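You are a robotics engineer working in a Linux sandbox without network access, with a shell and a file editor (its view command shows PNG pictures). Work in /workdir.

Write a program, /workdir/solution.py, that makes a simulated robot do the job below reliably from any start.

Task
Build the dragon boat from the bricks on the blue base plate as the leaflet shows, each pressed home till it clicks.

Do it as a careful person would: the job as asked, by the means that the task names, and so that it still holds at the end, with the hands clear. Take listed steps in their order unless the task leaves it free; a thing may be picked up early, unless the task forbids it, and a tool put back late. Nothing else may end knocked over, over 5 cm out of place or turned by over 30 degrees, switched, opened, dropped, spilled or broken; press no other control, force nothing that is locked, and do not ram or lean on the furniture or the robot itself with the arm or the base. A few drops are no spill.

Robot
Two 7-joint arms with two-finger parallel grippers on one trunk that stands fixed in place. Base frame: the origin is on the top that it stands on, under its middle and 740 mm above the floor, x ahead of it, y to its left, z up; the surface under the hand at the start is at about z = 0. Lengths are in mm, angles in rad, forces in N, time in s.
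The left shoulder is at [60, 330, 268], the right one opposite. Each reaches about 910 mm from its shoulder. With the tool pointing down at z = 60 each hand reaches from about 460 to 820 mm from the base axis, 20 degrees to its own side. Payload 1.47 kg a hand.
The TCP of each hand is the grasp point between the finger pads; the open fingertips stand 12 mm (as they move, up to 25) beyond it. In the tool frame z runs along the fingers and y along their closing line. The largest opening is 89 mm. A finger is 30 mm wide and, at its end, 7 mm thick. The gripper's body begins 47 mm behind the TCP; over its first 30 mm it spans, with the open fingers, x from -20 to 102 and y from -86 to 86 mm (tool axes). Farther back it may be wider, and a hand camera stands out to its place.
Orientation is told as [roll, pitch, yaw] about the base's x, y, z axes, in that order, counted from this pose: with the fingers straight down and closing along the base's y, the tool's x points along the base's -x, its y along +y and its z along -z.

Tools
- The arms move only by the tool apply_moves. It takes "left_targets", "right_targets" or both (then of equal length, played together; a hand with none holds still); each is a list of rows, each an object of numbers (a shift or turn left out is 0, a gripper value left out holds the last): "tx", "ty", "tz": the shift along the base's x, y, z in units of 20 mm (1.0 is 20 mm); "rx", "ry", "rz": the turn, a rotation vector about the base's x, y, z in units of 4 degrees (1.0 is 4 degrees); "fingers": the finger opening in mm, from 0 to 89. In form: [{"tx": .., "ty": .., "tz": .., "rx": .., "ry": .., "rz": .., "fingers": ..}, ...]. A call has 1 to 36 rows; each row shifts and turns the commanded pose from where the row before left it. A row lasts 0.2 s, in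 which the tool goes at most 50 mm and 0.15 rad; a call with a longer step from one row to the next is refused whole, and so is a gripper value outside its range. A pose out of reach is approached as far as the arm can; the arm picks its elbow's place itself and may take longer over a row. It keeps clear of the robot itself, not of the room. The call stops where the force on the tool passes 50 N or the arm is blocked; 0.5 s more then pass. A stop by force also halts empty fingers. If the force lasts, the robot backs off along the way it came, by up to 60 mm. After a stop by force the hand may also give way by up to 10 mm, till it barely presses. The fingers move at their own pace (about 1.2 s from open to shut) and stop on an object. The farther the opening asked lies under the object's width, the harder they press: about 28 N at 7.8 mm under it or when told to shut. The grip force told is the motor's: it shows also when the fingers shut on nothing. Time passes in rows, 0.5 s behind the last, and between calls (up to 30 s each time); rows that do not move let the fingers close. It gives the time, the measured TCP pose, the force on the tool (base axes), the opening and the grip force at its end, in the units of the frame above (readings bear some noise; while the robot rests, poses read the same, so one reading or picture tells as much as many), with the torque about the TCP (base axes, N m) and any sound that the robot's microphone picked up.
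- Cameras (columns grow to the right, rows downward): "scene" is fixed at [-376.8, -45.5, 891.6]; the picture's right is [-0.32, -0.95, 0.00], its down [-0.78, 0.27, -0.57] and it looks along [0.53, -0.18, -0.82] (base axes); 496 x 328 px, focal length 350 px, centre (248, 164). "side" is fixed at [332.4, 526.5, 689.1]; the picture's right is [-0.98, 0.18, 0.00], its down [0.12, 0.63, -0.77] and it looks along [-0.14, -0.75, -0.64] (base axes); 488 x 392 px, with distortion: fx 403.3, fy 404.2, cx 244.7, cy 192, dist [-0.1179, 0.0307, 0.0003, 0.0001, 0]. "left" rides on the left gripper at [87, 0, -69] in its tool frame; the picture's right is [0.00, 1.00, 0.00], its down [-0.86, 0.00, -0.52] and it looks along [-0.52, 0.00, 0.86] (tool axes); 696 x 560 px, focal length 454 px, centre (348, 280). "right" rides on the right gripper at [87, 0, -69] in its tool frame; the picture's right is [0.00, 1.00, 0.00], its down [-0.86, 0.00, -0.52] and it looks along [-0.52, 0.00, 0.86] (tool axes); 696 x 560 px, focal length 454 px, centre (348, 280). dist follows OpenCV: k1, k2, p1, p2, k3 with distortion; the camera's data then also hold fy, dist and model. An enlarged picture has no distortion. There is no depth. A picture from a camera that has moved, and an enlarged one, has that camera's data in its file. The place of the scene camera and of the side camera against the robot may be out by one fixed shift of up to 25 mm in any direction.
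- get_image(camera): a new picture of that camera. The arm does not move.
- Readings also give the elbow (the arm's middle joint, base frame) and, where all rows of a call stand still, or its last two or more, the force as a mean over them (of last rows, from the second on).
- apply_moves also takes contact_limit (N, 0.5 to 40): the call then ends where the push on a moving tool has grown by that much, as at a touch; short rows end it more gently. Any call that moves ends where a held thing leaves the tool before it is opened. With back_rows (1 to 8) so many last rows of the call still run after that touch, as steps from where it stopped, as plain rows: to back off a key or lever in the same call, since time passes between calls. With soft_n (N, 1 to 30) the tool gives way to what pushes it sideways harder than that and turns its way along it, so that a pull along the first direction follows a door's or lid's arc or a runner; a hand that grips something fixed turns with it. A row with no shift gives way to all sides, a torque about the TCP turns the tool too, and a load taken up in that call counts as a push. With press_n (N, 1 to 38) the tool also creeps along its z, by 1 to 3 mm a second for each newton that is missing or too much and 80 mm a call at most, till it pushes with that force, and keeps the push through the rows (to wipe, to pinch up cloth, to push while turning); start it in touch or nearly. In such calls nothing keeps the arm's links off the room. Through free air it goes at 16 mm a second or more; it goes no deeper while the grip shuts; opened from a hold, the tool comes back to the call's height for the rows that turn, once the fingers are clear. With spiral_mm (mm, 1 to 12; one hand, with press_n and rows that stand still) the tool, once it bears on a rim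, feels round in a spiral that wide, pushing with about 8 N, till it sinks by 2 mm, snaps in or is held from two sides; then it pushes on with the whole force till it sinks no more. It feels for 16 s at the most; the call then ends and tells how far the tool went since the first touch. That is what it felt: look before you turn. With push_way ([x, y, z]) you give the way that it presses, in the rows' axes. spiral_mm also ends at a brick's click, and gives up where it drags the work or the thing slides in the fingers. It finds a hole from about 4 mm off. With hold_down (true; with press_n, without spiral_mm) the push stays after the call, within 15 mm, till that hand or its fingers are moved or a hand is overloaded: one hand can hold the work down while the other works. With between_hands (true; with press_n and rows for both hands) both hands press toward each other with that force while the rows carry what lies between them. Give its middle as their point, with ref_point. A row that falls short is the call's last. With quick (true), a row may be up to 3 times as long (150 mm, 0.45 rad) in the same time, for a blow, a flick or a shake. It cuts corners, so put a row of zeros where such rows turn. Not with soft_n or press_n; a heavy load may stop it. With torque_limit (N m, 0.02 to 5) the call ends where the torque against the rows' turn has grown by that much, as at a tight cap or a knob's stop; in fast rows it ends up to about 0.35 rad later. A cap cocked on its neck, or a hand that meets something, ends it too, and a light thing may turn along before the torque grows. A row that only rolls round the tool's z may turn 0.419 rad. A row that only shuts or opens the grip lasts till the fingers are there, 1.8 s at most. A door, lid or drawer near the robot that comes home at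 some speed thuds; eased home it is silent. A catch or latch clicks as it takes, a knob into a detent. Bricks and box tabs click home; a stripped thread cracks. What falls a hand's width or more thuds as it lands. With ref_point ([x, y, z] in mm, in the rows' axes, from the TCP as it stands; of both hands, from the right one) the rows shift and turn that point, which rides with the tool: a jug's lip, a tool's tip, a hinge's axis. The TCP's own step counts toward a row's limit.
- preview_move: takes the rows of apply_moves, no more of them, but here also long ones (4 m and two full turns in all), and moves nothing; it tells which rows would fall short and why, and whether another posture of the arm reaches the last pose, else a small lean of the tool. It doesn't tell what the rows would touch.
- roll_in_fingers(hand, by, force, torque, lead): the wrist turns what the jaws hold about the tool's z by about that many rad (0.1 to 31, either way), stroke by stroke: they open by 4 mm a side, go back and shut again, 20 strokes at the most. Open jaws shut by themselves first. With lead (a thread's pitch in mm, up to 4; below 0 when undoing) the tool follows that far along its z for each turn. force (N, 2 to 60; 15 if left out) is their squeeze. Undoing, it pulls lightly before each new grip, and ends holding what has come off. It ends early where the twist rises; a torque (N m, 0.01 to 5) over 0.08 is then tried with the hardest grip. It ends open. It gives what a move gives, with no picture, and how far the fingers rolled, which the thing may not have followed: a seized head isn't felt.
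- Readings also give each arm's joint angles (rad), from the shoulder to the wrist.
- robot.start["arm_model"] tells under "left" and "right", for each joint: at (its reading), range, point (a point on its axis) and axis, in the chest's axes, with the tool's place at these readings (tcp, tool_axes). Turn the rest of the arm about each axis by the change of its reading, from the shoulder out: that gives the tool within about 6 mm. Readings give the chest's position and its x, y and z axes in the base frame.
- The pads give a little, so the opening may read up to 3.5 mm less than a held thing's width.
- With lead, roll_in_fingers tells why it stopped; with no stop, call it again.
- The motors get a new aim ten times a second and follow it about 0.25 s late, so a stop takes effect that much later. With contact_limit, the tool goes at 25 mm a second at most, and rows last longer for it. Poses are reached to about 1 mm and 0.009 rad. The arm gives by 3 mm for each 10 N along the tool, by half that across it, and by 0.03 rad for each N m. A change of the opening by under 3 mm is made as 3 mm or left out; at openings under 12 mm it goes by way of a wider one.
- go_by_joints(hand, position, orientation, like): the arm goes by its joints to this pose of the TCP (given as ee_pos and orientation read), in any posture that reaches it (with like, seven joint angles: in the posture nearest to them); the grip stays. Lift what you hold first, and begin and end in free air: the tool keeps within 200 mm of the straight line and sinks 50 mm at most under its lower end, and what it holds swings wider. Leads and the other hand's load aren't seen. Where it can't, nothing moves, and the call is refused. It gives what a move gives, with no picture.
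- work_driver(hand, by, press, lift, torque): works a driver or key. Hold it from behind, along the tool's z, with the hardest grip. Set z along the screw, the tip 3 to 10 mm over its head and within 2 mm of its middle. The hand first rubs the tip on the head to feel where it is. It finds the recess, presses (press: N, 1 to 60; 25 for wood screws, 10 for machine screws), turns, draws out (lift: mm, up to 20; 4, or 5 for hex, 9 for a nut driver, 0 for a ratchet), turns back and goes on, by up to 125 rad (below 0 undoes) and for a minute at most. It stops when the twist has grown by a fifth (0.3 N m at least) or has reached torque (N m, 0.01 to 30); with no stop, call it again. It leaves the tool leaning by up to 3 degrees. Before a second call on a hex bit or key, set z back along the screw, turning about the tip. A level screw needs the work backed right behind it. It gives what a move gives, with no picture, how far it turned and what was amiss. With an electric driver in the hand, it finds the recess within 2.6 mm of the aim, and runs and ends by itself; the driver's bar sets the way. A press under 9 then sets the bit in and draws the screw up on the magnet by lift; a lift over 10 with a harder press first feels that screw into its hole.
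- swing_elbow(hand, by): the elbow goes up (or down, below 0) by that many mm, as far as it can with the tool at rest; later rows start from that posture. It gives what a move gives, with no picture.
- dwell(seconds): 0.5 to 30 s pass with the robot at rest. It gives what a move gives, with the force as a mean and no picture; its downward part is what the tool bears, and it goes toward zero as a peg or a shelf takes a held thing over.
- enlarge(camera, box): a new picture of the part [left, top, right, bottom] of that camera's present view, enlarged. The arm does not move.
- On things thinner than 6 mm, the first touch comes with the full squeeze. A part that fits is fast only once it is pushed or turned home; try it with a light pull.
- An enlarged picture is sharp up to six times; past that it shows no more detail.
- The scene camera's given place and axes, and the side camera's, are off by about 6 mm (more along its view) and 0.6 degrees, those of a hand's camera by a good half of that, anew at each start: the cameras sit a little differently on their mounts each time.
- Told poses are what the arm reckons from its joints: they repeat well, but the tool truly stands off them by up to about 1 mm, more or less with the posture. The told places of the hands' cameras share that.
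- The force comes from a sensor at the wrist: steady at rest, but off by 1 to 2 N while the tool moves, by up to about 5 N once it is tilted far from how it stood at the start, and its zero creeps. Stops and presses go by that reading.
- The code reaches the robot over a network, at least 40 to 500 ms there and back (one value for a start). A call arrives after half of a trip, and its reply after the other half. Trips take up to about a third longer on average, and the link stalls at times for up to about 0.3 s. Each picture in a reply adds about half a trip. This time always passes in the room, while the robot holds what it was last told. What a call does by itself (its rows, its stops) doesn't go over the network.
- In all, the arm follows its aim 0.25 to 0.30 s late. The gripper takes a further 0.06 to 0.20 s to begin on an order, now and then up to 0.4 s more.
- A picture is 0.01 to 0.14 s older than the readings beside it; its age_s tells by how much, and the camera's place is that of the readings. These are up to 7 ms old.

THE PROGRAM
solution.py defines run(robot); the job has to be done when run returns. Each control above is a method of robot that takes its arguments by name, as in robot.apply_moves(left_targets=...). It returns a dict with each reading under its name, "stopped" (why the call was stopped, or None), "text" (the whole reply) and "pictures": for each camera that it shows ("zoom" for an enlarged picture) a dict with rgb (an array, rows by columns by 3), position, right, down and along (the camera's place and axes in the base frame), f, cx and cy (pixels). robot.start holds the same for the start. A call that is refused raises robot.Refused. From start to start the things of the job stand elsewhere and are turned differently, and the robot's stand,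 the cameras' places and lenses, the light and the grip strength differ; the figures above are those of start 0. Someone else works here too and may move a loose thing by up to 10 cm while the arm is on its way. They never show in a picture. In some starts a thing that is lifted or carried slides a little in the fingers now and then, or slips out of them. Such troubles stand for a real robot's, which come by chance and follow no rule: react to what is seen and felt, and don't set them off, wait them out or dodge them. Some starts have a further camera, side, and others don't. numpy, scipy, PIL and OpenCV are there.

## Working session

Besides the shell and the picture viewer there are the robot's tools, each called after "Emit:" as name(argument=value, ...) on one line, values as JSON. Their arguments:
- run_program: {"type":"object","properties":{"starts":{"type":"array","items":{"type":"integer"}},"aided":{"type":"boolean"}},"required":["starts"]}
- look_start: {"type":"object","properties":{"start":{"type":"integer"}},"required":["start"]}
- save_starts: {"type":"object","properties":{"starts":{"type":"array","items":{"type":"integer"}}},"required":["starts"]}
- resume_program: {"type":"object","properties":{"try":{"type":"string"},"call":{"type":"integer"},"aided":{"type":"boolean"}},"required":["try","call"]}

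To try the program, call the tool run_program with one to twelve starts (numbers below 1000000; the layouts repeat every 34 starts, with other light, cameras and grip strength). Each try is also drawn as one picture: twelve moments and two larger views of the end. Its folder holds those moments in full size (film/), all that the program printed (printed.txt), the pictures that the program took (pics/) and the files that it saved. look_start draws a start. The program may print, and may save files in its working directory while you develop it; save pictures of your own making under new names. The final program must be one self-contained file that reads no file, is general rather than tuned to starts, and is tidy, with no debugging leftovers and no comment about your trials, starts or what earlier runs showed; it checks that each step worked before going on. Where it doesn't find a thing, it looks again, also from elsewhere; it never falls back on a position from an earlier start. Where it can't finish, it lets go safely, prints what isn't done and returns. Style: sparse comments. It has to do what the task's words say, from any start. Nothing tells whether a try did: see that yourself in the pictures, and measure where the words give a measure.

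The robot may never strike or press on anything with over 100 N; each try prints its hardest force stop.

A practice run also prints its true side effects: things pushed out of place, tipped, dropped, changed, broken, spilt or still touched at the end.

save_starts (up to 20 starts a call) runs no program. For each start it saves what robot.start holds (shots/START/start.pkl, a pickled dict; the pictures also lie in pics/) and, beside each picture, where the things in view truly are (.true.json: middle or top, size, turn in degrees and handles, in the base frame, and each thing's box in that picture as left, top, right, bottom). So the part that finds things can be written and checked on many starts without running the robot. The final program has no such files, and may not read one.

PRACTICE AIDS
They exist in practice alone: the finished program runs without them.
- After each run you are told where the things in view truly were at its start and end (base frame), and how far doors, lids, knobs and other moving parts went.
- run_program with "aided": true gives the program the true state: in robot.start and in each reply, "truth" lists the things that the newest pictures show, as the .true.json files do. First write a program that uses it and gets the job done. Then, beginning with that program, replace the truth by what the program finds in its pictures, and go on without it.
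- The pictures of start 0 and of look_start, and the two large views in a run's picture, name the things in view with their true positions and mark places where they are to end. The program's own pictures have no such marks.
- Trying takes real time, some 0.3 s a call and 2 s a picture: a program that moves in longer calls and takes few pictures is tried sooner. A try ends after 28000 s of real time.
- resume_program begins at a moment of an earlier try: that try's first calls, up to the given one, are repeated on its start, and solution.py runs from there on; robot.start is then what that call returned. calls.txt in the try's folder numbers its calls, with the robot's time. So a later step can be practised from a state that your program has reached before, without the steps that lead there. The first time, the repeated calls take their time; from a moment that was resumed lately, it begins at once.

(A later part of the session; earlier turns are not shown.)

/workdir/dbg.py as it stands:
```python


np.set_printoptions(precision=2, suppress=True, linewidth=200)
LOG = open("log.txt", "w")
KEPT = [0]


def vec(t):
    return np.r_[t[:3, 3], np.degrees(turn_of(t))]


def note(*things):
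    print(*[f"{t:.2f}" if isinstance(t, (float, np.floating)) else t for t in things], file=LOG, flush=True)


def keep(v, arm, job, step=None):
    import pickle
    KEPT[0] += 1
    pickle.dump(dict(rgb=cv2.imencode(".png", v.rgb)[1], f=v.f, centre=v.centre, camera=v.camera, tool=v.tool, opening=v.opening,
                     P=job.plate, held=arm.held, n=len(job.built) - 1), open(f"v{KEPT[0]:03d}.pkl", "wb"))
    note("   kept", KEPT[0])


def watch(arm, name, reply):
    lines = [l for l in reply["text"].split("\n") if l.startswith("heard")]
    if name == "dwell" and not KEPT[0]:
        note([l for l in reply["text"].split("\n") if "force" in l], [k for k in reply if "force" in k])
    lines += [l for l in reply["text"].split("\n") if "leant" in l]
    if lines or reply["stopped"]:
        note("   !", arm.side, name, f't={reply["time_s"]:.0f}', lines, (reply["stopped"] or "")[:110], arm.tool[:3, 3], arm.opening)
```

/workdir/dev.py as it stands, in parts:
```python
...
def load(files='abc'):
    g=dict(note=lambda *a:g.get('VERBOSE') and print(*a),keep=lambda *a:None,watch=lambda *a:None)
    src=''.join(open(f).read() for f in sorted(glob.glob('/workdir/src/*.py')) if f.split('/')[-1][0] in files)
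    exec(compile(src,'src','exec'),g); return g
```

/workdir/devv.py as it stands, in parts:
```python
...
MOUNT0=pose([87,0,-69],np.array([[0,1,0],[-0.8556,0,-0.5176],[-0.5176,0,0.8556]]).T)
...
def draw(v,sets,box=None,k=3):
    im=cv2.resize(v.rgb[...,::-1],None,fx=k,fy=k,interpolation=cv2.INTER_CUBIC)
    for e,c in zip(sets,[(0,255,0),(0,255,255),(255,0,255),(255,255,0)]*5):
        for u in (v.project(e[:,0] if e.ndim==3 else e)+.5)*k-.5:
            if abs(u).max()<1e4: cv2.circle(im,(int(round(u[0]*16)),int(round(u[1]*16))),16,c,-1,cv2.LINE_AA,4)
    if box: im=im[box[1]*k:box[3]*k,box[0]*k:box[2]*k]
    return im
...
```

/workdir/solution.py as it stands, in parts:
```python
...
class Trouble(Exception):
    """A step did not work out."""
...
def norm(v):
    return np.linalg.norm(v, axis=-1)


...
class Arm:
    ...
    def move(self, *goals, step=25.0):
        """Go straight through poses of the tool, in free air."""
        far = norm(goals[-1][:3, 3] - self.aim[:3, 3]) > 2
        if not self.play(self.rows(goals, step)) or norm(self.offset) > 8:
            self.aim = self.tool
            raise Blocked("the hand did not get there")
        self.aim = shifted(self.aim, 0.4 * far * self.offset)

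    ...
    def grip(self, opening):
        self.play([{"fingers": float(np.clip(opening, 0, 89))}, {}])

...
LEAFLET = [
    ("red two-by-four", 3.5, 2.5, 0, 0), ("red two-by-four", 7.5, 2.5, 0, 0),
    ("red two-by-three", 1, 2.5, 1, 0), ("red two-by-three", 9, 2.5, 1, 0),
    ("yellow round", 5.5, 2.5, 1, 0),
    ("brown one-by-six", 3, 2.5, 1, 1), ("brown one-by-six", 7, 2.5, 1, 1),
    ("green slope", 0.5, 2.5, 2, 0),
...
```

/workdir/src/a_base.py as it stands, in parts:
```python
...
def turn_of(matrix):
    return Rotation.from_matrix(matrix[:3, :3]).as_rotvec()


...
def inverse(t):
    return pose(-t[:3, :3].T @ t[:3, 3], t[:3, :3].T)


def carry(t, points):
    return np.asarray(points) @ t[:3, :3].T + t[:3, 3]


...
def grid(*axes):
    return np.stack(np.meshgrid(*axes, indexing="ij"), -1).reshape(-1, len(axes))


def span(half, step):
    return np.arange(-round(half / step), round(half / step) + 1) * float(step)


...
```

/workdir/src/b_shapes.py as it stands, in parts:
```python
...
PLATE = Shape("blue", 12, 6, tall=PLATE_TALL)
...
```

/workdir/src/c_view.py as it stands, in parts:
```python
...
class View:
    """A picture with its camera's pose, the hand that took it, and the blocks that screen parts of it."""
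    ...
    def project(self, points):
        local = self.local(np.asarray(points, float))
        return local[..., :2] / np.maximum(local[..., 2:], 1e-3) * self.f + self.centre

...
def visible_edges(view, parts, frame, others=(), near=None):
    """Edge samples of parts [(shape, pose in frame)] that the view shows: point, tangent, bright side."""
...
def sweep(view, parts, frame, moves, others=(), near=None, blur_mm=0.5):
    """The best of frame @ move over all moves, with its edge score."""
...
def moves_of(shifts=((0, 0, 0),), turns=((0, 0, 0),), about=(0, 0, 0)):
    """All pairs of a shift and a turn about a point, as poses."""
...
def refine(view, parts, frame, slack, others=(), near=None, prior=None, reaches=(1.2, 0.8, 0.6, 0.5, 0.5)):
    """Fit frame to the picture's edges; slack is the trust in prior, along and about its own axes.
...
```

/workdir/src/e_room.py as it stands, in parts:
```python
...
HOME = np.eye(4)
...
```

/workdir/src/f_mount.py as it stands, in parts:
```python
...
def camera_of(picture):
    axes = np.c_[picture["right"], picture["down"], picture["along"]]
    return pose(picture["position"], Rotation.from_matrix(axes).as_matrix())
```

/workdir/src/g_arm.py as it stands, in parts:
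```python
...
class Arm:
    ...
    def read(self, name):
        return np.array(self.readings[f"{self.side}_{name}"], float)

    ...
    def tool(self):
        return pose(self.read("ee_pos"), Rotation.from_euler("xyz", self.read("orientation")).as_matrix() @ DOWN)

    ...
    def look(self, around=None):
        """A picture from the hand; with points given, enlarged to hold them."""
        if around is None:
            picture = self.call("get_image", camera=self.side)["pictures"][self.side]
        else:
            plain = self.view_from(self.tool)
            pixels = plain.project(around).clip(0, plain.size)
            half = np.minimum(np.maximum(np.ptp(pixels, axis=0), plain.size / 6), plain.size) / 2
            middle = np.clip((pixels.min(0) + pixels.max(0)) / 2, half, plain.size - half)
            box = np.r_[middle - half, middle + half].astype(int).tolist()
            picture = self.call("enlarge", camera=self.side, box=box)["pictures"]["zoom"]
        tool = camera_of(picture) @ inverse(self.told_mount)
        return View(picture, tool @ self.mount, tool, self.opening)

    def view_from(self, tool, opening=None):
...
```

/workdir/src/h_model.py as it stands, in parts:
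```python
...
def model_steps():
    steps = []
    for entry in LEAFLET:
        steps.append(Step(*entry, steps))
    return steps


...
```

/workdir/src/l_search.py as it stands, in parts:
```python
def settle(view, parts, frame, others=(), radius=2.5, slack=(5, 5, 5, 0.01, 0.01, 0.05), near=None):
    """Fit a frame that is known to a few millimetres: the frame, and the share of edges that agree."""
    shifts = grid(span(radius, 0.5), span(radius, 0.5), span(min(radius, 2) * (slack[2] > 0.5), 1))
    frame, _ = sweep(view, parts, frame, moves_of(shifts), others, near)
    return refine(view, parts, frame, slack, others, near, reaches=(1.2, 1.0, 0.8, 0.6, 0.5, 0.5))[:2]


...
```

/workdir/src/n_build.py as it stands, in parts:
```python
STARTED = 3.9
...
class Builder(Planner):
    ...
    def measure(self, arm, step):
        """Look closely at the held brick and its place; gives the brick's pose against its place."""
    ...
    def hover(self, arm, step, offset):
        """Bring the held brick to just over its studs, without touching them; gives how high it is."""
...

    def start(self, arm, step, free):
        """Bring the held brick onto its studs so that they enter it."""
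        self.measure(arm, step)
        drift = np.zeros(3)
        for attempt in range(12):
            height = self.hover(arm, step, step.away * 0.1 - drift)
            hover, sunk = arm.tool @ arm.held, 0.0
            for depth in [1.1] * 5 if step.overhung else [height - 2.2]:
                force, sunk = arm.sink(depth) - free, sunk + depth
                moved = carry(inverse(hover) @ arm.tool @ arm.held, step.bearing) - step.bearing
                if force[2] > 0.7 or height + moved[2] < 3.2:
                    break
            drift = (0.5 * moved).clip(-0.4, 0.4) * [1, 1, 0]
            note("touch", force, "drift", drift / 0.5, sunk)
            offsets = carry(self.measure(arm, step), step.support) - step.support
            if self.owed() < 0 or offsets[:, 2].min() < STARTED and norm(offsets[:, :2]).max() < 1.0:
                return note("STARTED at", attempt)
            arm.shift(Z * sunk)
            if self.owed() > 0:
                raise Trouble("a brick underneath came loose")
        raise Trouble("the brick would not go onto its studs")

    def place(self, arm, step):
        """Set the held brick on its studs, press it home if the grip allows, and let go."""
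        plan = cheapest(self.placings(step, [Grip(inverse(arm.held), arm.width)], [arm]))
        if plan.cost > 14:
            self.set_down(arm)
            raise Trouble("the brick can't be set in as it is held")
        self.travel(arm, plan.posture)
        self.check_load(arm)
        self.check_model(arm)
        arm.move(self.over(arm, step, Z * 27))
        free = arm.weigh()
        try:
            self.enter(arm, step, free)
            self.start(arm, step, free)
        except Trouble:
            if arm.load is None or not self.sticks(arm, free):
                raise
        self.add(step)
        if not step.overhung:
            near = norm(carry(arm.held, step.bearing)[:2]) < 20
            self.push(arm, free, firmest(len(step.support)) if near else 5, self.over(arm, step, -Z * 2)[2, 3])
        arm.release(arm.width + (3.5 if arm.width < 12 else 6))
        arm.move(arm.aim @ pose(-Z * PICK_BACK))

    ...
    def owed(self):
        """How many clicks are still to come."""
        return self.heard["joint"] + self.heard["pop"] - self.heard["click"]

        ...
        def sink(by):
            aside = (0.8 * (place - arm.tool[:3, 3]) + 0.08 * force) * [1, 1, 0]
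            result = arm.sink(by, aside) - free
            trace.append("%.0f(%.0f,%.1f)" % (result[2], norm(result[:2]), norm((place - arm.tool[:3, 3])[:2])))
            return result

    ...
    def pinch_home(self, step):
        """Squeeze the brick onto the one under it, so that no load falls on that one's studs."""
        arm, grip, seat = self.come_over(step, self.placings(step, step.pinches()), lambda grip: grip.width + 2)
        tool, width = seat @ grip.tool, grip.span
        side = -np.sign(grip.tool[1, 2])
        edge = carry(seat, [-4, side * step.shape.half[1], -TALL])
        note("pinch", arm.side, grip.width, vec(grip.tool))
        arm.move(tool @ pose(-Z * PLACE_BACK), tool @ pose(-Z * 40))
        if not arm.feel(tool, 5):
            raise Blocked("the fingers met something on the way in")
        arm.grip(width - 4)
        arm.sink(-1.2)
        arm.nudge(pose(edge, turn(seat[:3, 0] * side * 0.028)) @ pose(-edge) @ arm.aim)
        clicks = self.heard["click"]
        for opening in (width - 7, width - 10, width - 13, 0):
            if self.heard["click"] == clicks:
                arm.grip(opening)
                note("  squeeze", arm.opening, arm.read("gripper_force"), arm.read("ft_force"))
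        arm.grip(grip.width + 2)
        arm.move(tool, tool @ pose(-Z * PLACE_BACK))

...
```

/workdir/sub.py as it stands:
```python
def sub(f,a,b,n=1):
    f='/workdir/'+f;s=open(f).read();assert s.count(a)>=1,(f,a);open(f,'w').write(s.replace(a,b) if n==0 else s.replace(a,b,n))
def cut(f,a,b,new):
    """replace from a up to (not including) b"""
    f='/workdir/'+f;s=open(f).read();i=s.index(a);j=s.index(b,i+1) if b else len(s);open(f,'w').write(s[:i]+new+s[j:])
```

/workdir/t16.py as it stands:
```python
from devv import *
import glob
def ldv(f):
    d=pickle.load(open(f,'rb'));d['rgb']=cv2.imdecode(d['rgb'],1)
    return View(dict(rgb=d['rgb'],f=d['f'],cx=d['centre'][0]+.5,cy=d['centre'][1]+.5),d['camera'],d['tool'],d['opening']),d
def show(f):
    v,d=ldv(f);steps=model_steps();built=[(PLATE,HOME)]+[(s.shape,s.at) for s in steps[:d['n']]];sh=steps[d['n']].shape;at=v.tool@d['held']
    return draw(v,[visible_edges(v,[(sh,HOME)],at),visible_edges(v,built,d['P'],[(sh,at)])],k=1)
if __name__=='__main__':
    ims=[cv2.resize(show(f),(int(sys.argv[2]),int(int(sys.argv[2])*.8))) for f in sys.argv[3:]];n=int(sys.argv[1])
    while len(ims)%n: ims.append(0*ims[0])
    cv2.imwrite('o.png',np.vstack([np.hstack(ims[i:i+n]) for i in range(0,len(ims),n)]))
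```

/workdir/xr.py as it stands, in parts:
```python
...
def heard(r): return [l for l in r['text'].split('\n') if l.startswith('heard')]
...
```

```bash
cd /workdir; grep -A150 'STEP green slope' runs/036_start6/log.txt | grep -A3 -e '^sink' -e '^lift' | grep -e sink -e lift -e kept | tr -s ' ' | paste - - | head -6; grep -e error -e '^align' -e STEP runs/036_start6/log.txt | tr -s ' ' | head -24; python - <<'E'
from t16 import *
import re
L=open('runs/036_start6/log.txt').read().split('\n')
for i,l in enumerate(L):
    if l.startswith(('sink','lift')):
        k=next((int(x.split()[-1]) for x in L[i:i+5] if 'kept' in x),None)
        if k:
            d=pickle.load(open(f'runs/036_start6/v{k:03d}.pkl','rb'));print(l[l.rindex('['):],d['tool'][:3,3],d['P'][:3,3])
E
```

```text
sink [-0.11 -0.03 0.1 ] [282. 107. 80.1]	 kept 28
sink [-0.11 0.27 1.7 ] [282.1 106.9 79.6]	 kept 29
lift [-0.06 0.07 -0.01] [281.9 107.1 80.4]	 kept 30
lift [-0.06 0.06 -0.05] [281.8 107.3 81.5]	 kept 31
lift [-0.02 -0.02 -0.06] [282. 107.2 82.3]	 kept 32
lift [-0.06 0.06 -0.14] [281.9 107.2 83.4]	 kept 33
STEP red two-by-four left 3.01 [ 0. 0. 31.57 180. -0. 0. ]
 error [-0.58 -0.13 26.68 -0.01 -0.35 0.27] 0.86
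 error [-0.45 -0.08 6.03 -0.05 -0.34 0.26] 0.84
align 2 [ 0.08 -0.01 -0. ] [-0.2 -0.2 -0.4]
 error [-0.53 0.54 4.92 1.35 0.26 0.3 ] 0.82
align 2 [ 0.01 0.01 -0. ] [-0.2 -0.1 -0.2]
 error [-0.57 0.47 5.7 0.97 -0.1 0.32] 0.81
align 3 [-0.14 0.01 0. ] [-0.3 -0.3 -0.1]
 error [-0.28 0.38 6.31 1.52 -0.32 -0.03] 0.83
align 3 [-0.04 0.07 0. ] [-0.2 -0.1 0. ]
 error [-0.27 0.16 6.21 0.85 -0.24 -0. ] 0.84
 error [ 0.13 -0.01 3.62 0.85 -0.21 0.05] 0.82
STEP red two-by-three left 1.63 [ 16. 0. 31.57 0. 180. 0. ]
 error [-0.44 -0.47 26.58 -0.29 0.09 0. ] 0.89
 error [-0.95 -0.65 6.1 0.31 0.22 -0.03] 0.83
align 2 [-0.07 -0. 0. ] [ 0.1 0.3 -0.2]
 error [-0.36 -0.76 4.69 -0.54 -1.1 0.03] 0.83
align 2 [ 0.16 -0.04 -0. ] [ 0.2 0.2 -0.2]
 error [-0.49 -0.96 5.7 -1.01 -0.33 -0.09] 0.86
align 3 [ 0.07 0.1 -0. ] [ 0. -0.1 0.1]
 error [-0.55 -0.72 5.46 -0.21 -0.4 0.01] 0.86
align 1 [ 0.05 -0.13 0. ] [ 0.2 0.1 -0.1]
 error [-0.75 -0.91 5.46 -0.56 -0. -0.01] 0.86
 error [-0.04 0.07 3.17 -0.52 0.02 -0.19] 0.87
[282.  107.   80.1] [281.27 107.39  79.92] [284.03  28.12  -0.38]
[282.1 106.9  79.6] [281.43 107.24  79.58] [284.02  28.25  -0.46]
[281.9 107.1  80.4] [281.26 107.5   80.41] [284.09  28.15  -0.4 ]
[281.8 107.3  81.5] [280.98 107.38  81.24] [284.08  28.04  -0.11]
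[282.  107.2  82.3] [280.96 107.58  82.23] [283.86  27.89  -0.18]
[281.9 107.2  83.4] [281.25 107.68  83.03] [283.87  28.01   0.08]
[281.5 108.   79.8] [280.44 108.18  79.68] [283.94  27.89   0.02]
[281.8 107.9  79.2] [280.75 108.12  79.15] [283.77  27.9    0.07]
[281.6 107.9  80.1] [280.78 108.16  79.99] [283.91  28.    -0.27]
[281.9 107.7  81.3] [280.79 108.25  81.01] [284.05  27.82   0.01]
[281.7 107.9  82.3] [280.68 108.26  81.99] [283.98  27.82   0.38]
[281.6 108.1  83. ] [280.66 108.38  82.88] [283.93  27.85   0.35]
[281.7 108.   79.7] [280.91 108.54  79.52] [284.01  27.81   0.35]
[281.8 107.7  79.4] [280.9  107.64  79.35] [284.04  28.02   0.5 ]
[281.7 108.2  80.2] [280.84 108.21  80.16] [283.99  27.58  -0.01]
[281.7 108.2  81.3] [280.8  108.49  81.08] [284.05  27.91  -0.23]
[281.8 108.2  82.2] [280.84 108.3   82.08] [284.02  28.19  -0.37]
[281.7 108.   83.1] [280.83 108.4   82.87] [284.09  28.01  -0.33]
[281.8 107.6  79.4] [281.02 108.03  79.07] [283.89  27.8   -0.2 ]
[282.  107.4  79.2] [281.26 107.78  78.84] [283.97  27.93   0.31]
[282.  107.5  79.2] [281.24 107.92  78.79] [283.99  27.88  -0.46]
[282.1 107.4  80. ] [281.24 107.91  79.9 ] [283.98  27.92  -0.27]
[282.2 107.6  81.9] [281.14 107.91  81.7 ] [283.98  27.95  -0.23]
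[282.2 107.5  83.1] [281.12 107.61  82.9 ] [283.91  27.97  -0.38]
[281.9 107.7  79.4] [281.33 107.78  78.94] [283.94  27.67  -0.21]
[282.  107.6  78.9] [281.33 107.78  78.94] [283.94  27.67  -0.21]
```

```bash
cd /workdir && python - <<'E'
from sub import *
sub('src/g_arm.py','''        tool = camera_of(picture) @ inverse(self.told_mount)
        return View(picture, tool @ self.mount, tool, self.opening)
''','''        return View(picture, self.tool @ self.mount, self.tool, self.opening)
''')
E
grep -A16 'STEP yellow' runs/034_start2/log.txt | grep -e kept -e -i load | tr -s ' ' 2>/dev/null; grep -A30 'STEP yellow' runs/034_start2/log.txt | grep -e kept -e load -e error| tr -s ' '; python - <<'E'
import json,glob
import numpy as np
for f in sorted(glob.glob('/workdir/runs/036_start6/pics/*.json'))[60:64]:
    print(f[-14:],json.load(open(f)))
E
```

```text
load [ 0.03 0.09 -0.39 0.19 -0.45 0.03] 0.69 31.60
load [-0.07 0.01 0.05 0.02 0.04 -0.01] 0.74 31.60
load [ 0.01 0.03 -0.01 -0.05 0.07 -0.04] 0.81 31.60
 error [ 1.02 0.83 26.43 -0.15 -0.17 0.04] 0.85
 kept 39
load [-0.06 -0.04 0.03 -0. 0.09 -0.02] 0.78 31.60
 error [ 0.95 0.21 5.47 -0.18 -0.28 0.07] 0.90
 kept 40
load [ 0.03 0.01 -0.03 0.11 -0.03 0.13] 0.80 31.60
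 error [ 0.68 0.62 5.11 0.43 -0.14 -0.08] 0.89
 kept 41
load [-0.02 0.01 0.02 0.03 0.02 0.02] 0.80 31.60
 error [ 0.53 0.43 5.02 -0.14 0.24 -0.09] 0.90
 kept 42
load [-0.01 -0. 0.01 0.03 -0.02 0.02] 0.80 31.60
 error [ 0.72 0.46 4.99 -0.01 -0.24 -0.12] 0.89
 kept 43
load [ 0.06 -0. -0.05 -0.24 -0.07 -0.16] 0.79 31.60
 error [-0.37 -0.11 2.89 -0.25 -0.12 0.15] 0.89
 kept 44
/203_zoom.json {'position': [407.2, 70.8, 130.4], 'right': [0.0205, -0.9998, 0.0032], 'down': [-0.8444, -0.0156, 0.5354], 'along': [-0.5353, -0.0137, -0.8446], 'f': 859.6, 'cx': 342.3, 'cy': 30.3, 'age_s': 0.121}
/209_zoom.json {'position': [404.7, 72.9, 132.4], 'right': [0.0204, -0.9997, 0.0181], 'down': [-0.8568, -0.0082, 0.5155], 'along': [-0.5152, -0.026, -0.8567], 'f': 862.5, 'cx': 345.2, 'cy': 28.5, 'age_s': 0.118}
/211_zoom.json {'position': [405.0, 73.0, 129.8], 'right': [0.0214, -0.9996, 0.0182], 'down': [-0.8562, -0.0089, 0.5164], 'along': [-0.5161, -0.0267, -0.8561], 'f': 859.6, 'cx': 349.9, 'cy': 30.3, 'age_s': 0.109}
/230_left.json {'position': [385.8, -383.1, 170.7], 'right': [-0.7092, -0.705, -0.0006], 'down': [-0.6038, 0.6067, 0.517], 'along': [-0.3642, 0.367, -0.856], 'f': 454.3, 'cx': 348.0, 'cy': 280.0, 'age_s': 0.094}grep: load: No such file or directory
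```

```bash
cd /workdir && python - <<'E'
from t16 import *
im=show('runs/034_start2/v044.pkl');v,d=ldv('runs/034_start2/v044.pkl')
steps=model_steps();sh=steps[4].shape;at=v.tool@d['held']
p=v.project(carry(at,sh.outline));lo=(p.min(0)-30).astype(int).clip(0);hi=(p.max(0)+30).astype(int)
cv2.imwrite('o.png',draw(v,[visible_edges(v,[(sh,HOME)],at)],box=[lo[0],lo[1],hi[0],hi[1]],k=3))
E
```

```text
(no output)
```

View /workdir/o.png

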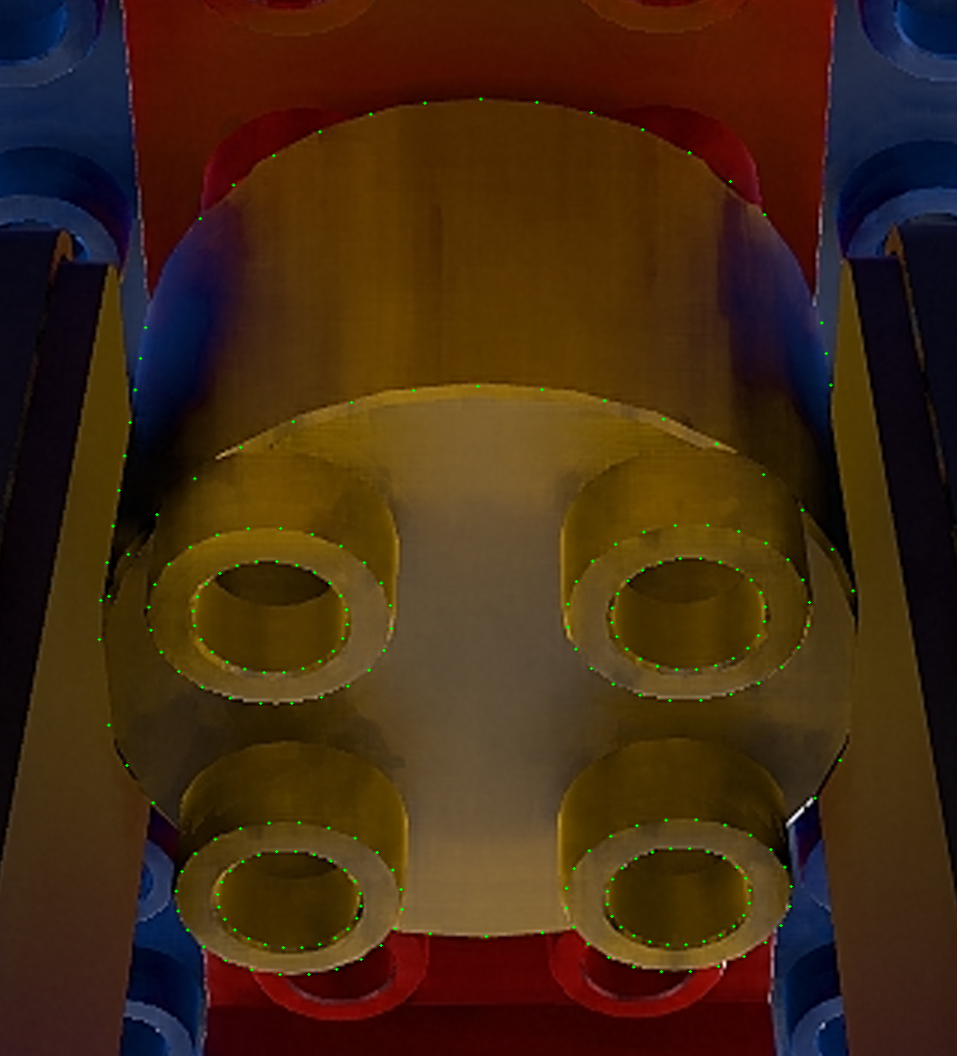

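```bash
cd /workdir && python - <<'E'
from sub import *
cut('src/n_build.py','    def start(self, arm, step, free):','    def place(','''    def bear_down(self, arm, step, free, force, most):
        """Lower the held brick till it bears with a force; gives how it has moved."""
        first = inverse(arm.tool @ arm.held)
        for _ in range(6):
            borne = (arm.sink(1.1) - free)[2]
            moved = carry(first @ arm.tool @ arm.held, step.bearing) - step.bearing
            if borne > force or moved[2] < -most or self.owed():
                break
        note("touch", borne, moved)
        return moved

    def start(self, arm, step, free):
        """Bring the held brick onto its studs so that they enter it."""
        self.measure(arm, step)
        drift = np.zeros(3)
        force, play = (0.7, 0.6) if step.overhung else (2.5, 1.0)
        for attempt in range(12):
            height = self.hover(arm, step, step.away * 0.1 - drift)
            high = arm.aim
            drift = (0.4 * self.bear_down(arm, step, free, force, height - 2.6)).clip(-0.3, 0.3) * [1, 1, 0]
            offsets = carry(self.measure(arm, step), step.support) - step.support
            if self.owed() < 0 or offsets[:, 2].min() < STARTED and norm(offsets[:, :2]).max() < play:
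                if step.overhung and not self.owed():
                    self.bear_down(arm, step, free, 1.8, 0.8)
                return note("STARTED at", attempt)
            arm.move(high)
            if self.owed() > 0:
                raise Trouble("a brick underneath came loose")
        raise Trouble("the brick would not go onto its studs")

''')
sub('src/n_build.py','''        arm.grip(width - 4)
        arm.sink(-1.2)
''','''        arm.grip(width - 4)
        note("  closed", arm.opening - width, arm.read("gripper_force"), arm.read("ft_force"))
        arm.sink(-1.2)
''')
sub('src/n_build.py','''            if self.heard["click"] == clicks:
                arm.grip(opening)''','''            if self.heard["click"] == clicks and arm.opening > width - 3.8:
                arm.grip(opening)''')
E
cat > e12.py <<'E'
LEAFLET[:]=[LEAFLET[k] for k in (0,2,5,7)]
E
cat src/*.py dbg.py e10.py e12.py > solution.py
```

```text
(no output)
```

Emit:
run_program(starts=[6,1,4], aided=true)

```text
start 6: the program ran to its end; ended at 284 s after 261 calls; force stops 0; side effects: none; picture: runs/037_start6/film.png
truly, at the start (base frame, mm): blue base plate middle [287.0, 25.0, 5.0], turned -89.0 degrees; red two-by-four brick middle [134.0, 100.0, 12.0], turned -145.0 degrees; red two-by-four brick middle [273.0, 251.0, 12.0], turned -100.0 degrees; red two-by-three brick middle [319.0, -152.0, 12.0], turned 121.0 degrees; red two-by-three brick middle [175.0, 408.0, 12.0], turned 84.0 degrees; yellow round brick middle [352.0, -251.0, 12.0], turned -23.0 degrees; brown one-by-six brick middle [153.0, -155.0, 12.0], turned -54.0 degrees; brown one-by-six brick middle [244.0, 183.0, 12.0], turned -1.0 degrees; green two-by-two sloped brick middle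 [325.0, -322.0, 12.0], turned 135.0 degrees; green two-by-two brick middle [226.0, -302.0, 12.0], turned 128.0 degrees; green two-by-three brick middle [232.0, -199.0, 12.0], turned -18.0 degrees; orange two-by-two sloped brick middle [177.0, -422.0, 12.0], turned -153.0 degrees; white round brick middle [334.0, 191.0, 12.0], turned -92.0 degrees; white round brick middle [199.0, 145.0, 12.0], turned -84.0 degrees; leaflet middle [537.0, -17.0, 133.0], turned -89.0 degrees
truly, at the end (base frame, mm): blue base plate middle [285.0, 27.0, 5.0], turned -89.0 degrees; red two-by-four brick middle [285.0, 59.0, 18.0], turned 91.0 degrees; red two-by-four brick middle [273.0, 251.0, 12.0], turned -100.0 degrees; red two-by-three brick middle [284.0, 99.0, 37.0], turned -89.0 degrees; red two-by-three brick middle [175.0, 408.0, 12.0], turned 84.0 degrees; yellow round brick middle [352.0, -251.0, 12.0], turned -23.0 degrees; brown one-by-six brick middle [153.0, -155.0, 12.0], turned -54.0 degrees; brown one-by-six brick middle [285.0, 67.0, 38.0], turned 1.0 degrees; green two-by-two sloped brick middle [284.0, 107.0, 57.0], turned -90.0 degrees; green two-by-two brick middle [226.0, -302.0, 12.0], turned 128.0 degrees; green two-by-three brick middle [232.0, -199.0, 12.0], turned -18.0 degrees; orange two-by-two sloped brick middle [177.0, -422.0, 12.0], turned -153.0 degrees; white round brick middle [334.0, 191.0, 12.0], turned -92.0 degrees; white round brick middle [199.0, 145.0, 12.0], turned -84.0 degrees

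start 1: the program crashed; ended at 364 s after 252 calls; force stops 0; side effects: none; picture: runs/037_start1/film.png
truly, at the start (base frame, mm): blue base plate middle [303.0, 55.0, 5.0], turned -90.0 degrees; red two-by-four brick middle [282.0, 280.0, 12.0], turned 103.0 degrees; red two-by-four brick middle [335.0, 424.0, 12.0], turned 73.0 degrees; red two-by-three brick middle [297.0, -148.0, 12.0], turned 86.0 degrees; red two-by-three brick middle [336.0, 529.0, 12.0], turned -140.0 degrees; yellow round brick middle [329.0, 190.0, 12.0], turned 140.0 degrees; brown one-by-six brick middle [206.0, 106.0, 12.0], turned -118.0 degrees; brown one-by-six brick middle [162.0, 202.0, 12.0], turned 1.0 degrees; green two-by-two sloped brick middle [110.0, -127.0, 12.0], turned 155.0 degrees; green two-by-two brick middle [483.0, -159.0, 12.0], turned -93.0 degrees; green two-by-three brick middle [190.0, -19.0, 12.0], turned 118.0 degrees; orange two-by-two sloped brick middle [208.0, -190.0, 12.0], turned 33.0 degrees; white round brick middle [277.0, 500.0, 12.0], turned -123.0 degrees; white round brick middle [355.0, 341.0, 12.0], turned 36.0 degrees; leaflet middle [571.0, 144.0, 133.0], turned -89.0 degrees
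truly, at the end (base frame, mm): blue base plate middle [299.0, 53.0, 5.0], turned -88.0 degrees; red two-by-four brick middle [297.0, 85.0, 18.0], turned 92.0 degrees; red two-by-four brick middle [335.0, 424.0, 12.0], turned 73.0 degrees; red two-by-three brick middle [295.0, 134.0, 29.0], turned 94.0 degrees; red two-by-three brick middle [336.0, 529.0, 12.0], turned -140.0 degrees; yellow round brick middle [329.0, 190.0, 12.0], turned 140.0 degrees; brown one-by-six brick middle [297.0, 93.0, 38.0], turned 2.0 degrees; brown one-by-six brick middle [162.0, 202.0, 12.0], turned 1.0 degrees; green two-by-two sloped brick middle [294.0, 151.0, 41.0], turned -86.0 degrees; green two-by-two brick middle [483.0, -159.0, 12.0], turned -93.0 degrees; green two-by-three brick middle [190.0, -19.0, 12.0], turned 118.0 degrees; orange two-by-two sloped brick middle [208.0, -190.0, 12.0], turned 33.0 degrees; white round brick middle [277.0, 500.0, 12.0], turned -123.0 degrees; white round brick middle [355.0, 341.0, 12.0], turned 36.0 degrees
red two-by-three: the brick has been moved
green slope: the plate has been moved
Traceback (most recent call last):
  File "solution.py", line 1630, in run
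    for k in range(len(steps)): J.do_step(steps,k)
                                ~~~~~~~~~^^^^^^^^^
  File "solution.py", line 1522, in do_step
    self.search(steps[len(self.built) - 1:])
    ~~~~~~~~~~~^^^^^^^^^^^^^^^^^^^^^^^^^^^^^
  File "solution.py", line 1617, in search
    if t.get('tilt',0)>10 or c[2]>14: raise SystemError('tipped')
                                      ^^^^^^^^^^^^^^^^^^^^^^^^^^^
SystemError: tipped

start 4: the program crashed; ended at 109 s after 75 calls; force stops 0; side effects: none; picture: runs/037_start4/film.png
truly, at the start (base frame, mm): blue base plate middle [328.0, 37.0, 5.0], turned -125.0 degrees; red two-by-four brick middle [377.0, 406.0, 12.0], turned 173.0 degrees; red two-by-four brick middle [379.0, 285.0, 12.0], turned -33.0 degrees; red two-by-three brick middle [243.0, -142.0, 12.0], turned 82.0 degrees; red two-by-three brick middle [298.0, 196.0, 12.0], turned -101.0 degrees; yellow round brick middle [69.0, 50.0, 12.0], turned 169.0 degrees; brown one-by-six brick middle [219.0, -261.0, 12.0], turned 133.0 degrees; brown one-by-six brick middle [210.0, 278.0, 12.0], turned -71.0 degrees; green two-by-two sloped brick middle [401.0, -116.0, 12.0], turned 100.0 degrees; green two-by-two brick middle [315.0, -206.0, 12.0], turned 34.0 degrees; green two-by-three brick middle [85.0, -113.0, 12.0], turned 175.0 degrees; orange two-by-two sloped brick middle [44.0, -167.0, 12.0], turned -162.0 degrees; white round brick middle [215.0, 356.0, 12.0], turned 157.0 degrees; white round brick middle [251.0, 192.0, 12.0], turned 28.0 degrees; leaflet middle [546.0, 35.0, 133.0], turned -93.0 degrees
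truly, at the end (base frame, mm): blue base plate middle [328.0, 37.0, 5.0], turned -125.0 degrees; red two-by-four brick middle [341.0, 54.0, 22.0], turned 54.0 degrees; red two-by-four brick middle [311.0, 258.0, 12.0], turned -34.0 degrees; red two-by-three brick middle [243.0, -142.0, 12.0], turned 82.0 degrees; red two-by-three brick middle [298.0, 196.0, 12.0], turned -101.0 degrees; yellow round brick middle [69.0, 50.0, 12.0], turned 169.0 degrees; brown one-by-six brick middle [219.0, -261.0, 12.0], turned 133.0 degrees; brown one-by-six brick middle [210.0, 278.0, 12.0], turned -71.0 degrees; green two-by-two sloped brick middle [401.0, -116.0, 12.0], turned 100.0 degrees; green two-by-two brick middle [315.0, -206.0, 12.0], turned 34.0 degrees; green two-by-three brick middle [85.0, -113.0, 12.0], turned 175.0 degrees; orange two-by-two sloped brick middle [44.0, -167.0, 12.0], turned -162.0 degrees; white round brick middle [215.0, 356.0, 12.0], turned 157.0 degrees; white round brick middle [251.0, 192.0, 12.0], turned 28.0 degrees
red two-by-four: the fingers did not get the brick
red two-by-four: the brick slipped out of the fingers
Traceback (most recent call last):
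  File "solution.py", line 1630, in run
    for k in range(len(steps)): J.do_step(steps,k)
                                ~~~~~~~~~^^^^^^^^^
  File "solution.py", line 1522, in do_step
    self.search(steps[len(self.built) - 1:])
    ~~~~~~~~~~~^^^^^^^^^^^^^^^^^^^^^^^^^^^^^
  File "solution.py", line 1617, in search
    if t.get('tilt',0)>10 or c[2]>14: raise SystemError('tipped')
                                      ^^^^^^^^^^^^^^^^^^^^^^^^^^^
SystemError: tipped
```

```bash
cd /workdir; for s in 6 1 4; do echo == $s; grep -e STARTED -e TROUBLE -e FOUND -e '^LOAD' runs/037_start$s/log.txt | tr -s ' '| cut -c1-150 | tr '\n' ';'; echo; grep -A150 'STEP green slope' runs/037_start$s/log.txt | grep -v -e kept -e '^load' -e '   go' -e '^END' | tr -s ' ' | cut -c1-130 | head -40; done
```

```text
== 6
STARTED at 0;STARTED at 0;STARTED at 0;STARTED at 4;
STEP green slope left 2.01 [ 0. 0. 31.57 0. 180. 0. ]
brick [ 0.7 0.12 -1.1 0.1 -0.2 0.36] 0.93
grip 31.50 28.0
model [ 0.85 1.43 -0.03 0.03 -0.03 0.23] 0.81
 error [-0.37 0.53 27.78 0.23 0.22 0.3 ] 0.79
 error [-0.72 -0.74 6.23 -0.52 0.38 -0.52] 0.80
align 0 [-0.08 0.01 0. ] [0.1 0. 0. ]
 error [ 0.15 -0.19 6.6 -0.25 0.02 -0.06] 0.81
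touch 2.62 [ 0.09 0. -2.3 ]
 error [ 0.24 -0.02 4.37 -0.34 0.4 -0.09] 0.80
align 3 [-0.11 0.05 0. ] [-0.2 0.1 -0.2]
 error [ 0.13 0.3 5.81 0.06 -0.27 -0.12] 0.82
touch 1.82 [ 0.19 -0.01 -1.5 ]
 error [ 0.42 0.5 4.45 0.15 0.05 -0.08] 0.77
align 1 [ 0.04 0.05 -0. ] [-0.2 0.1 0.8]
 error [-0.22 -0.27 6.96 -0.2 0.3 -0.03] 0.81
touch 1.02 [-0.11 0.01 -3. ]
 error [-0.61 0.03 3.96 -0.1 -0.08 -0.01] 0.80
align 2 [-0.08 -0.07 0. ] [0. 0.2 0.1]
 error [ 0.4 0.17 6.77 -0.33 -0.54 -0.12] 0.81
align 1 [ 0.15 0.13 -0. ] [-0.1 0.1 -0.1]
 error [-0.15 -0.02 6.68 -0.38 0.19 -0.05] 0.83
touch 1.42 [ 0.2 0.21 -2.7 ]
 error [-0.61 0.07 3.9 -0.43 0.3 -0.03] 0.79
align 1 [ 0.05 0.07 -0. ] [-0.2 0.1 -0.1]
 error [ 0.59 -0.19 5.87 0.71 0.47 -0.05] 0.82
align 2 [-0.07 -0.13 0. ] [0.2 0.2 0.4]
 error [ 0.02 0.07 6.54 -0.57 0.28 -0.08] 0.81
touch 2.22 [ 0.2 0.21 -2.3 ]
 error [-0.46 0.04 3.88 -0.56 0.02 -0.01] 0.79
touch 5.52 [-0.3 -0.19 -0.5 ]
STARTED at 4
SEAT green slope 1
model [ 0.3 -0.26 0.18 -0.06 -0.19 0.05] 0.74
pinch left 60.19 [ -4. 5.87 9.94 0. 171.42 -54.91]
 closed 0.61 11.2 [0.2 0.2 0. ]
 ! left apply_moves t=265 ['heard: click'] [291.3 109.6 55.5] 46.50
 squeeze 46.50 11.1 [ 0.2 0.2 -0.3]
== 1
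STARTED at 0;TROUBLE the brick has been moved;FOUND {'name': 'red two-by-three brick', 'centre': [266.0, -203.0, 12.0], 'size': [48.0, 32.0, 23.0], 'yaw': 85.0, 'tilt': 0, 'foot_top_z': [0.0, 23.0;STARTED at 0;STARTED at 0;STARTED at 0;TROUBLE the plate has been moved;FOUND {'name': 'red two-by-three brick', 'centre': [295.0, 134.0, 29.0], 'size': [48.0, 32.0, 23.0], 'yaw': 94.0, 'tilt': 32, 'foot_top_z': [6.0, 51.0;
STEP green slope right 4.42 [ 4.88 0. 33.46 -0. -168.54 -0. ]
brick [ 0.25 -0.42 -0.44 -0.08 0.12 -0.07] 0.91
grip 31.60 26.7
model [ 0.96 0.04 -0.26 0.09 -0.08 0.07] 0.85
 error [ 0.37 0.07 26.91 -0.31 0.59 -0.22] 0.88
 error [ 0.13 0.09 6.54 0.15 -0.09 0.3 ] 0.86
align 2 [ 0.17 0.04 -0. ] [-0.1 -0.2 0. ]
 error [-0.26 0.16 5.59 0.09 0.92 -0.31] 0.83
touch 1.94 [ 0.12 -0.01 -2.3 ]
 error [-0.16 -0.06 3.48 0.25 1.25 -0.2 ] 0.88
touch 3.74 [-0.3 -0.1 -0.2]
STARTED at 0
 ! right apply_moves t=299 ['heard: pop'] [301.9 131.4 78.5] 37.60
SEAT green slope 2
model [-0.39 0.93 0.03 0.09 0.53 0.12] 0.70
pinch left 60.19 [ -4. 5.87 9.94 144.48 0. 0. ]
 closed 0.61 10.2 [-0.6 0.1 3.8]
 squeeze 45.20 8.0 [0.7 0.2 4.9]
 squeeze 44.40 13.2 [0.4 0.4 6.8]
 ! left apply_moves t=337 ['heard: click'] [310.7 140.4 59.4] 42.40
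 squeeze 42.40 15.5 [-0.3 0.8 8.6]
SEAT red two-by-three 1
TROUBLE the plate has been moved
lookout left [ 0.69 0.1 0.02 1. -0. 1.89 0. ] 569
FOUND {'name': 'red two-by-three brick', 'centre': [295.0, 134.0, 29.0], 'size': [48.0, 32.0, 23.0], 'yaw': 94.0, 'tilt': 32, 'foo
== 4
TROUBLE the fingers did not get the brick;TROUBLE the brick slipped out of the fingers;FOUND {'name': 'red two-by-four brick', 'centre': [341.0, 54.0, 22.0], 'size': [64.0, 32.0, 23.0], 'yaw': 54.0, 'tilt': 0, 'foot_top_z': [11.0, 34.0]};
```

```bash
cd /workdir && ls runs/037_start1/pics | grep png | tail -12 | tr '\n' ' '; ls runs/037_start6/pics | grep png | tail -8 | tr '\n' ' '; echo; grep -v -e kept -e '   go' runs/037_start4/log.txt | tr -s ' ' | cut -c1-220 | tail -22
```

```text
239_right.png 240_right.png 244_zoom.png 246_zoom.png 251_zoom.png 255_zoom.png 266_left.png 267_left.png 285_right.png 290_left.png 291_zoom.png 292_zoom.png 255_zoom.png 260_zoom.png 265_zoom.png 270_zoom.png 276_left.png 277_left.png 291_zoom.png 296_zoom.png 
cal True [ 0.1 3.7 4.87 -0.05 0.02 0.04]
cal True [-3.91 2.68 0.3 -0.02 0.02 0.12]
leaf [ 0.72 -0.3 -0.01 1.35 -0.01 1.54 0.01]
leaf [ 0.71 -0.3 -0.01 1.35 -0.01 1.54 0.01]
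lookout left [ 0.35 -0.3 -0.01 1.35 0. 1.94 -0. ] 482
heading [10.88 10.93]
STEP red two-by-four right 1.66 [ 0. 0. 31.57 0. 180. 0. ]
brick [-0.85 0.83 0.35 0.05 -0.02 -0.07] 0.82
grip 0.00 20.3
TROUBLE the fingers did not get the brick
STEP red two-by-four left 1.75 [ 0. 0. 31.57 180. -0. 0. ]
brick [ 0.55 -0.03 -0.32 -0. -0.08 -0.49] 0.87
grip 31.50 25.0
load [-0.04 -0. -0.32 -0. -0.14 0.01] 0.79 31.50
 ! left go_by_joints t=101 [] stopped (left hand): the held thing left the tool; the commanded pose is now the measured one [345.6 62.3 116.2] 0.00
TROUBLE the brick slipped out of the fingers
lookout left [ 0.01 -0.3 -0.01 1.36 0. 1.94 0. ] 536
FOUND {'name': 'red two-by-four brick', 'centre': [341.0, 54.0, 22.0], 'size': [64.0, 32.0, 23.0], 'yaw': 54.0, 'tilt': 0, 'foot_top_z': [11.0, 34.0]}
```

```bash
cd /workdir && python - <<'E'
import cv2,numpy as np
ims=[cv2.imread(f'runs/{n}.png') for n in ('037_start1/pics/255_zoom','037_start1/pics/267_left','037_start1/pics/285_right','037_start6/pics/277_left')]
ims=[cv2.resize(i,(696,560),interpolation=cv2.INTER_AREA) for i in ims]
cv2.imwrite('o.png',np.vstack([np.hstack(ims[:2]),np.hstack(ims[2:])]))
E
```

```text
(no output)
```

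View /workdir/o.png

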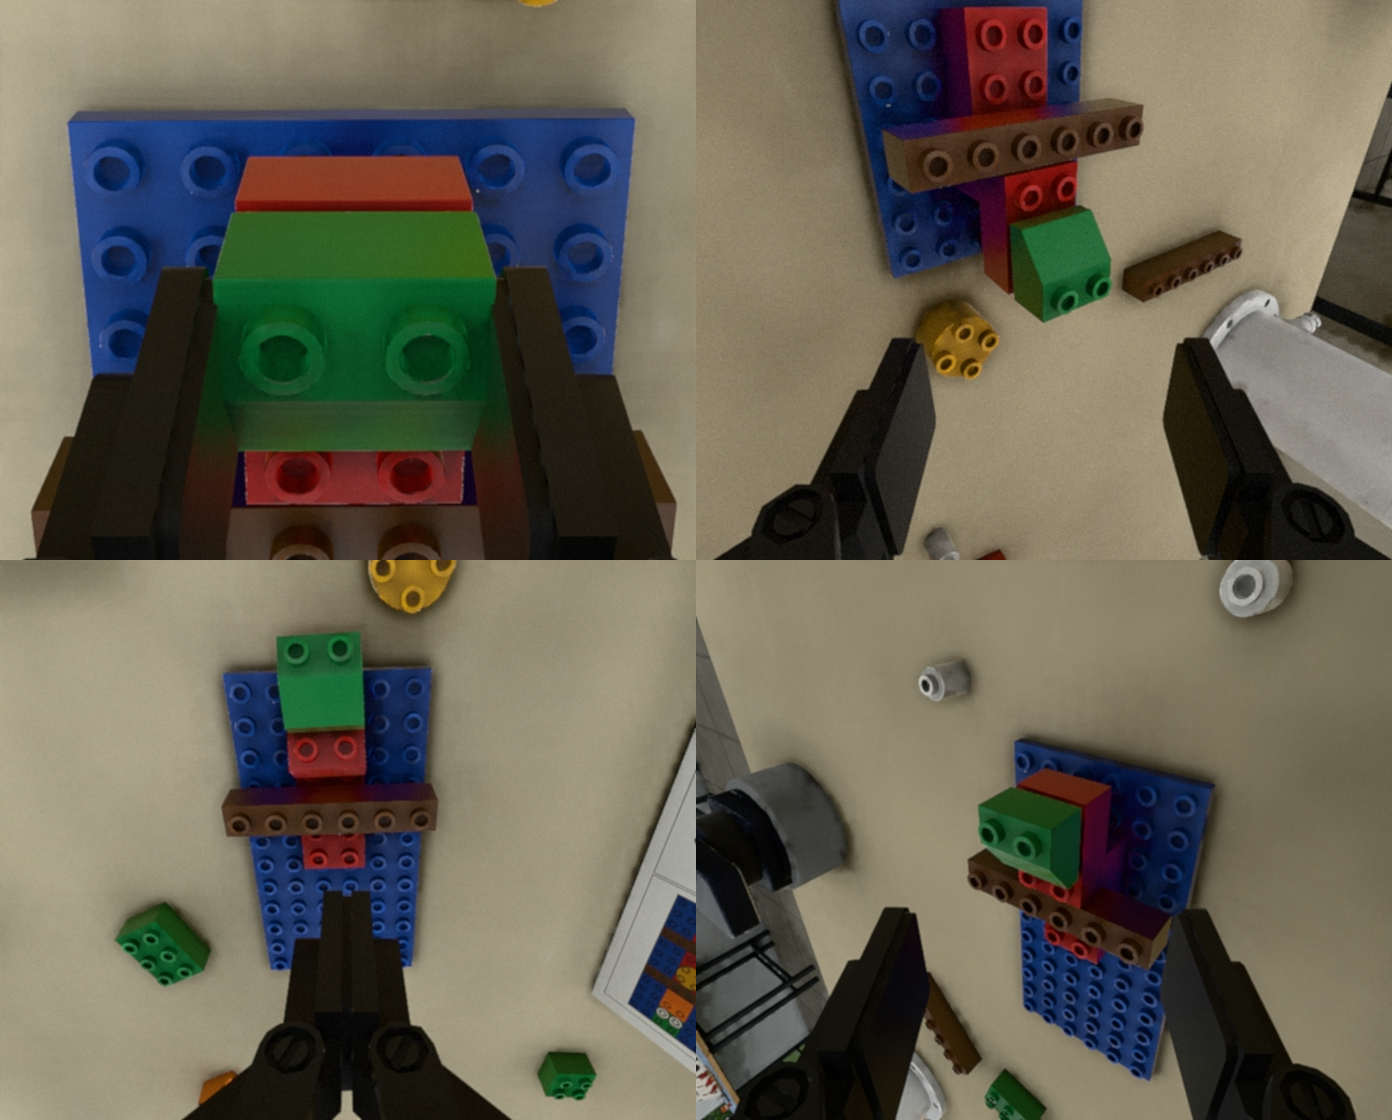

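```bash
cd /workdir && cat > t25.py <<'E'
from t16 import *
import json
def ldp(f):
    d=json.load(open(f+'.json'));d['rgb']=cv2.imread(f+'.png')[...,::-1].copy();c=camera_of(d)
    return View(d,c,c@inverse(MOUNT0),62)
if __name__=='__main__':
  LEAFLET[:]=[LEAFLET[k] for k in (0,2,5,7)];S=model_steps();ims=[]
  for f,vf in (('runs/037_start1/pics/267_left','runs/037_start1/v0'),('runs/037_start6/pics/277_left','runs/037_start6/v0')):
    v=ldp(f);P=pickle.load(open(sorted(glob.glob(vf+'*'))[-1],'rb'))['P']
    base=[(PLATE,HOME),(S[0].shape,S[0].at),(S[2].shape,S[2].at)]
    P,a=settle(v,base,P,[(S[k].shape,P@S[k].at) for k in (1,3)],radius=8);print('base',a)
    sets=[visible_edges(v,base,P,[(S[k].shape,P@S[k].at) for k in (1,3)])]
    for k,up in ((1,0),(3,3.4)):
        oth=[(s,P@a) for s,a in base]+[(S[4-k].shape,P@S[4-k].at)]
        piv=carry(inverse(S[k].at),[-56,0,25.6])
        at,_=sweep(v,[(S[k].shape,HOME)],P@S[k].at,moves_of(grid([0],[0],span(4,.5)),span(.3,.02)[:,None]*Y,piv),oth)
        at,a,n=refine(v,[(S[k].shape,HOME)],at,(1,1,1,.03,.03,.03),oth);e=inverse(P@S[k].at)@at
        print(S[k].name,e[:3,3],np.degrees(turn_of(e)),a,n);sets.append(visible_edges(v,[(S[k].shape,HOME)],at,oth))
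    p=v.project(carry(P,[-70,0,40])).astype(int);ims.append(draw(v,sets,box=[p[0]-130,p[1]-130,p[0]+130,p[1]+130],k=3))
  cv2.imwrite('o.png',np.hstack(ims))
E
python t25.py
```

```text
base 0.8372093023255814
red two-by-three [ 0.11 -0.1  -0.54] [ 0.38 -2.13  0.04] 0.9452054794520548 146
green slope [-0.67  0.08  2.56] [ 0.96  0.77 -0.31] 0.8142857142857143 210
base 0.7812142038946163
red two-by-three [-0.08  0.23  0.42] [-0.58 -1.1  -0.1 ] 0.8034682080924855 173
green slope [0.17 0.24 2.99] [0.   0.35 0.55] 0.8586387434554974 191
```

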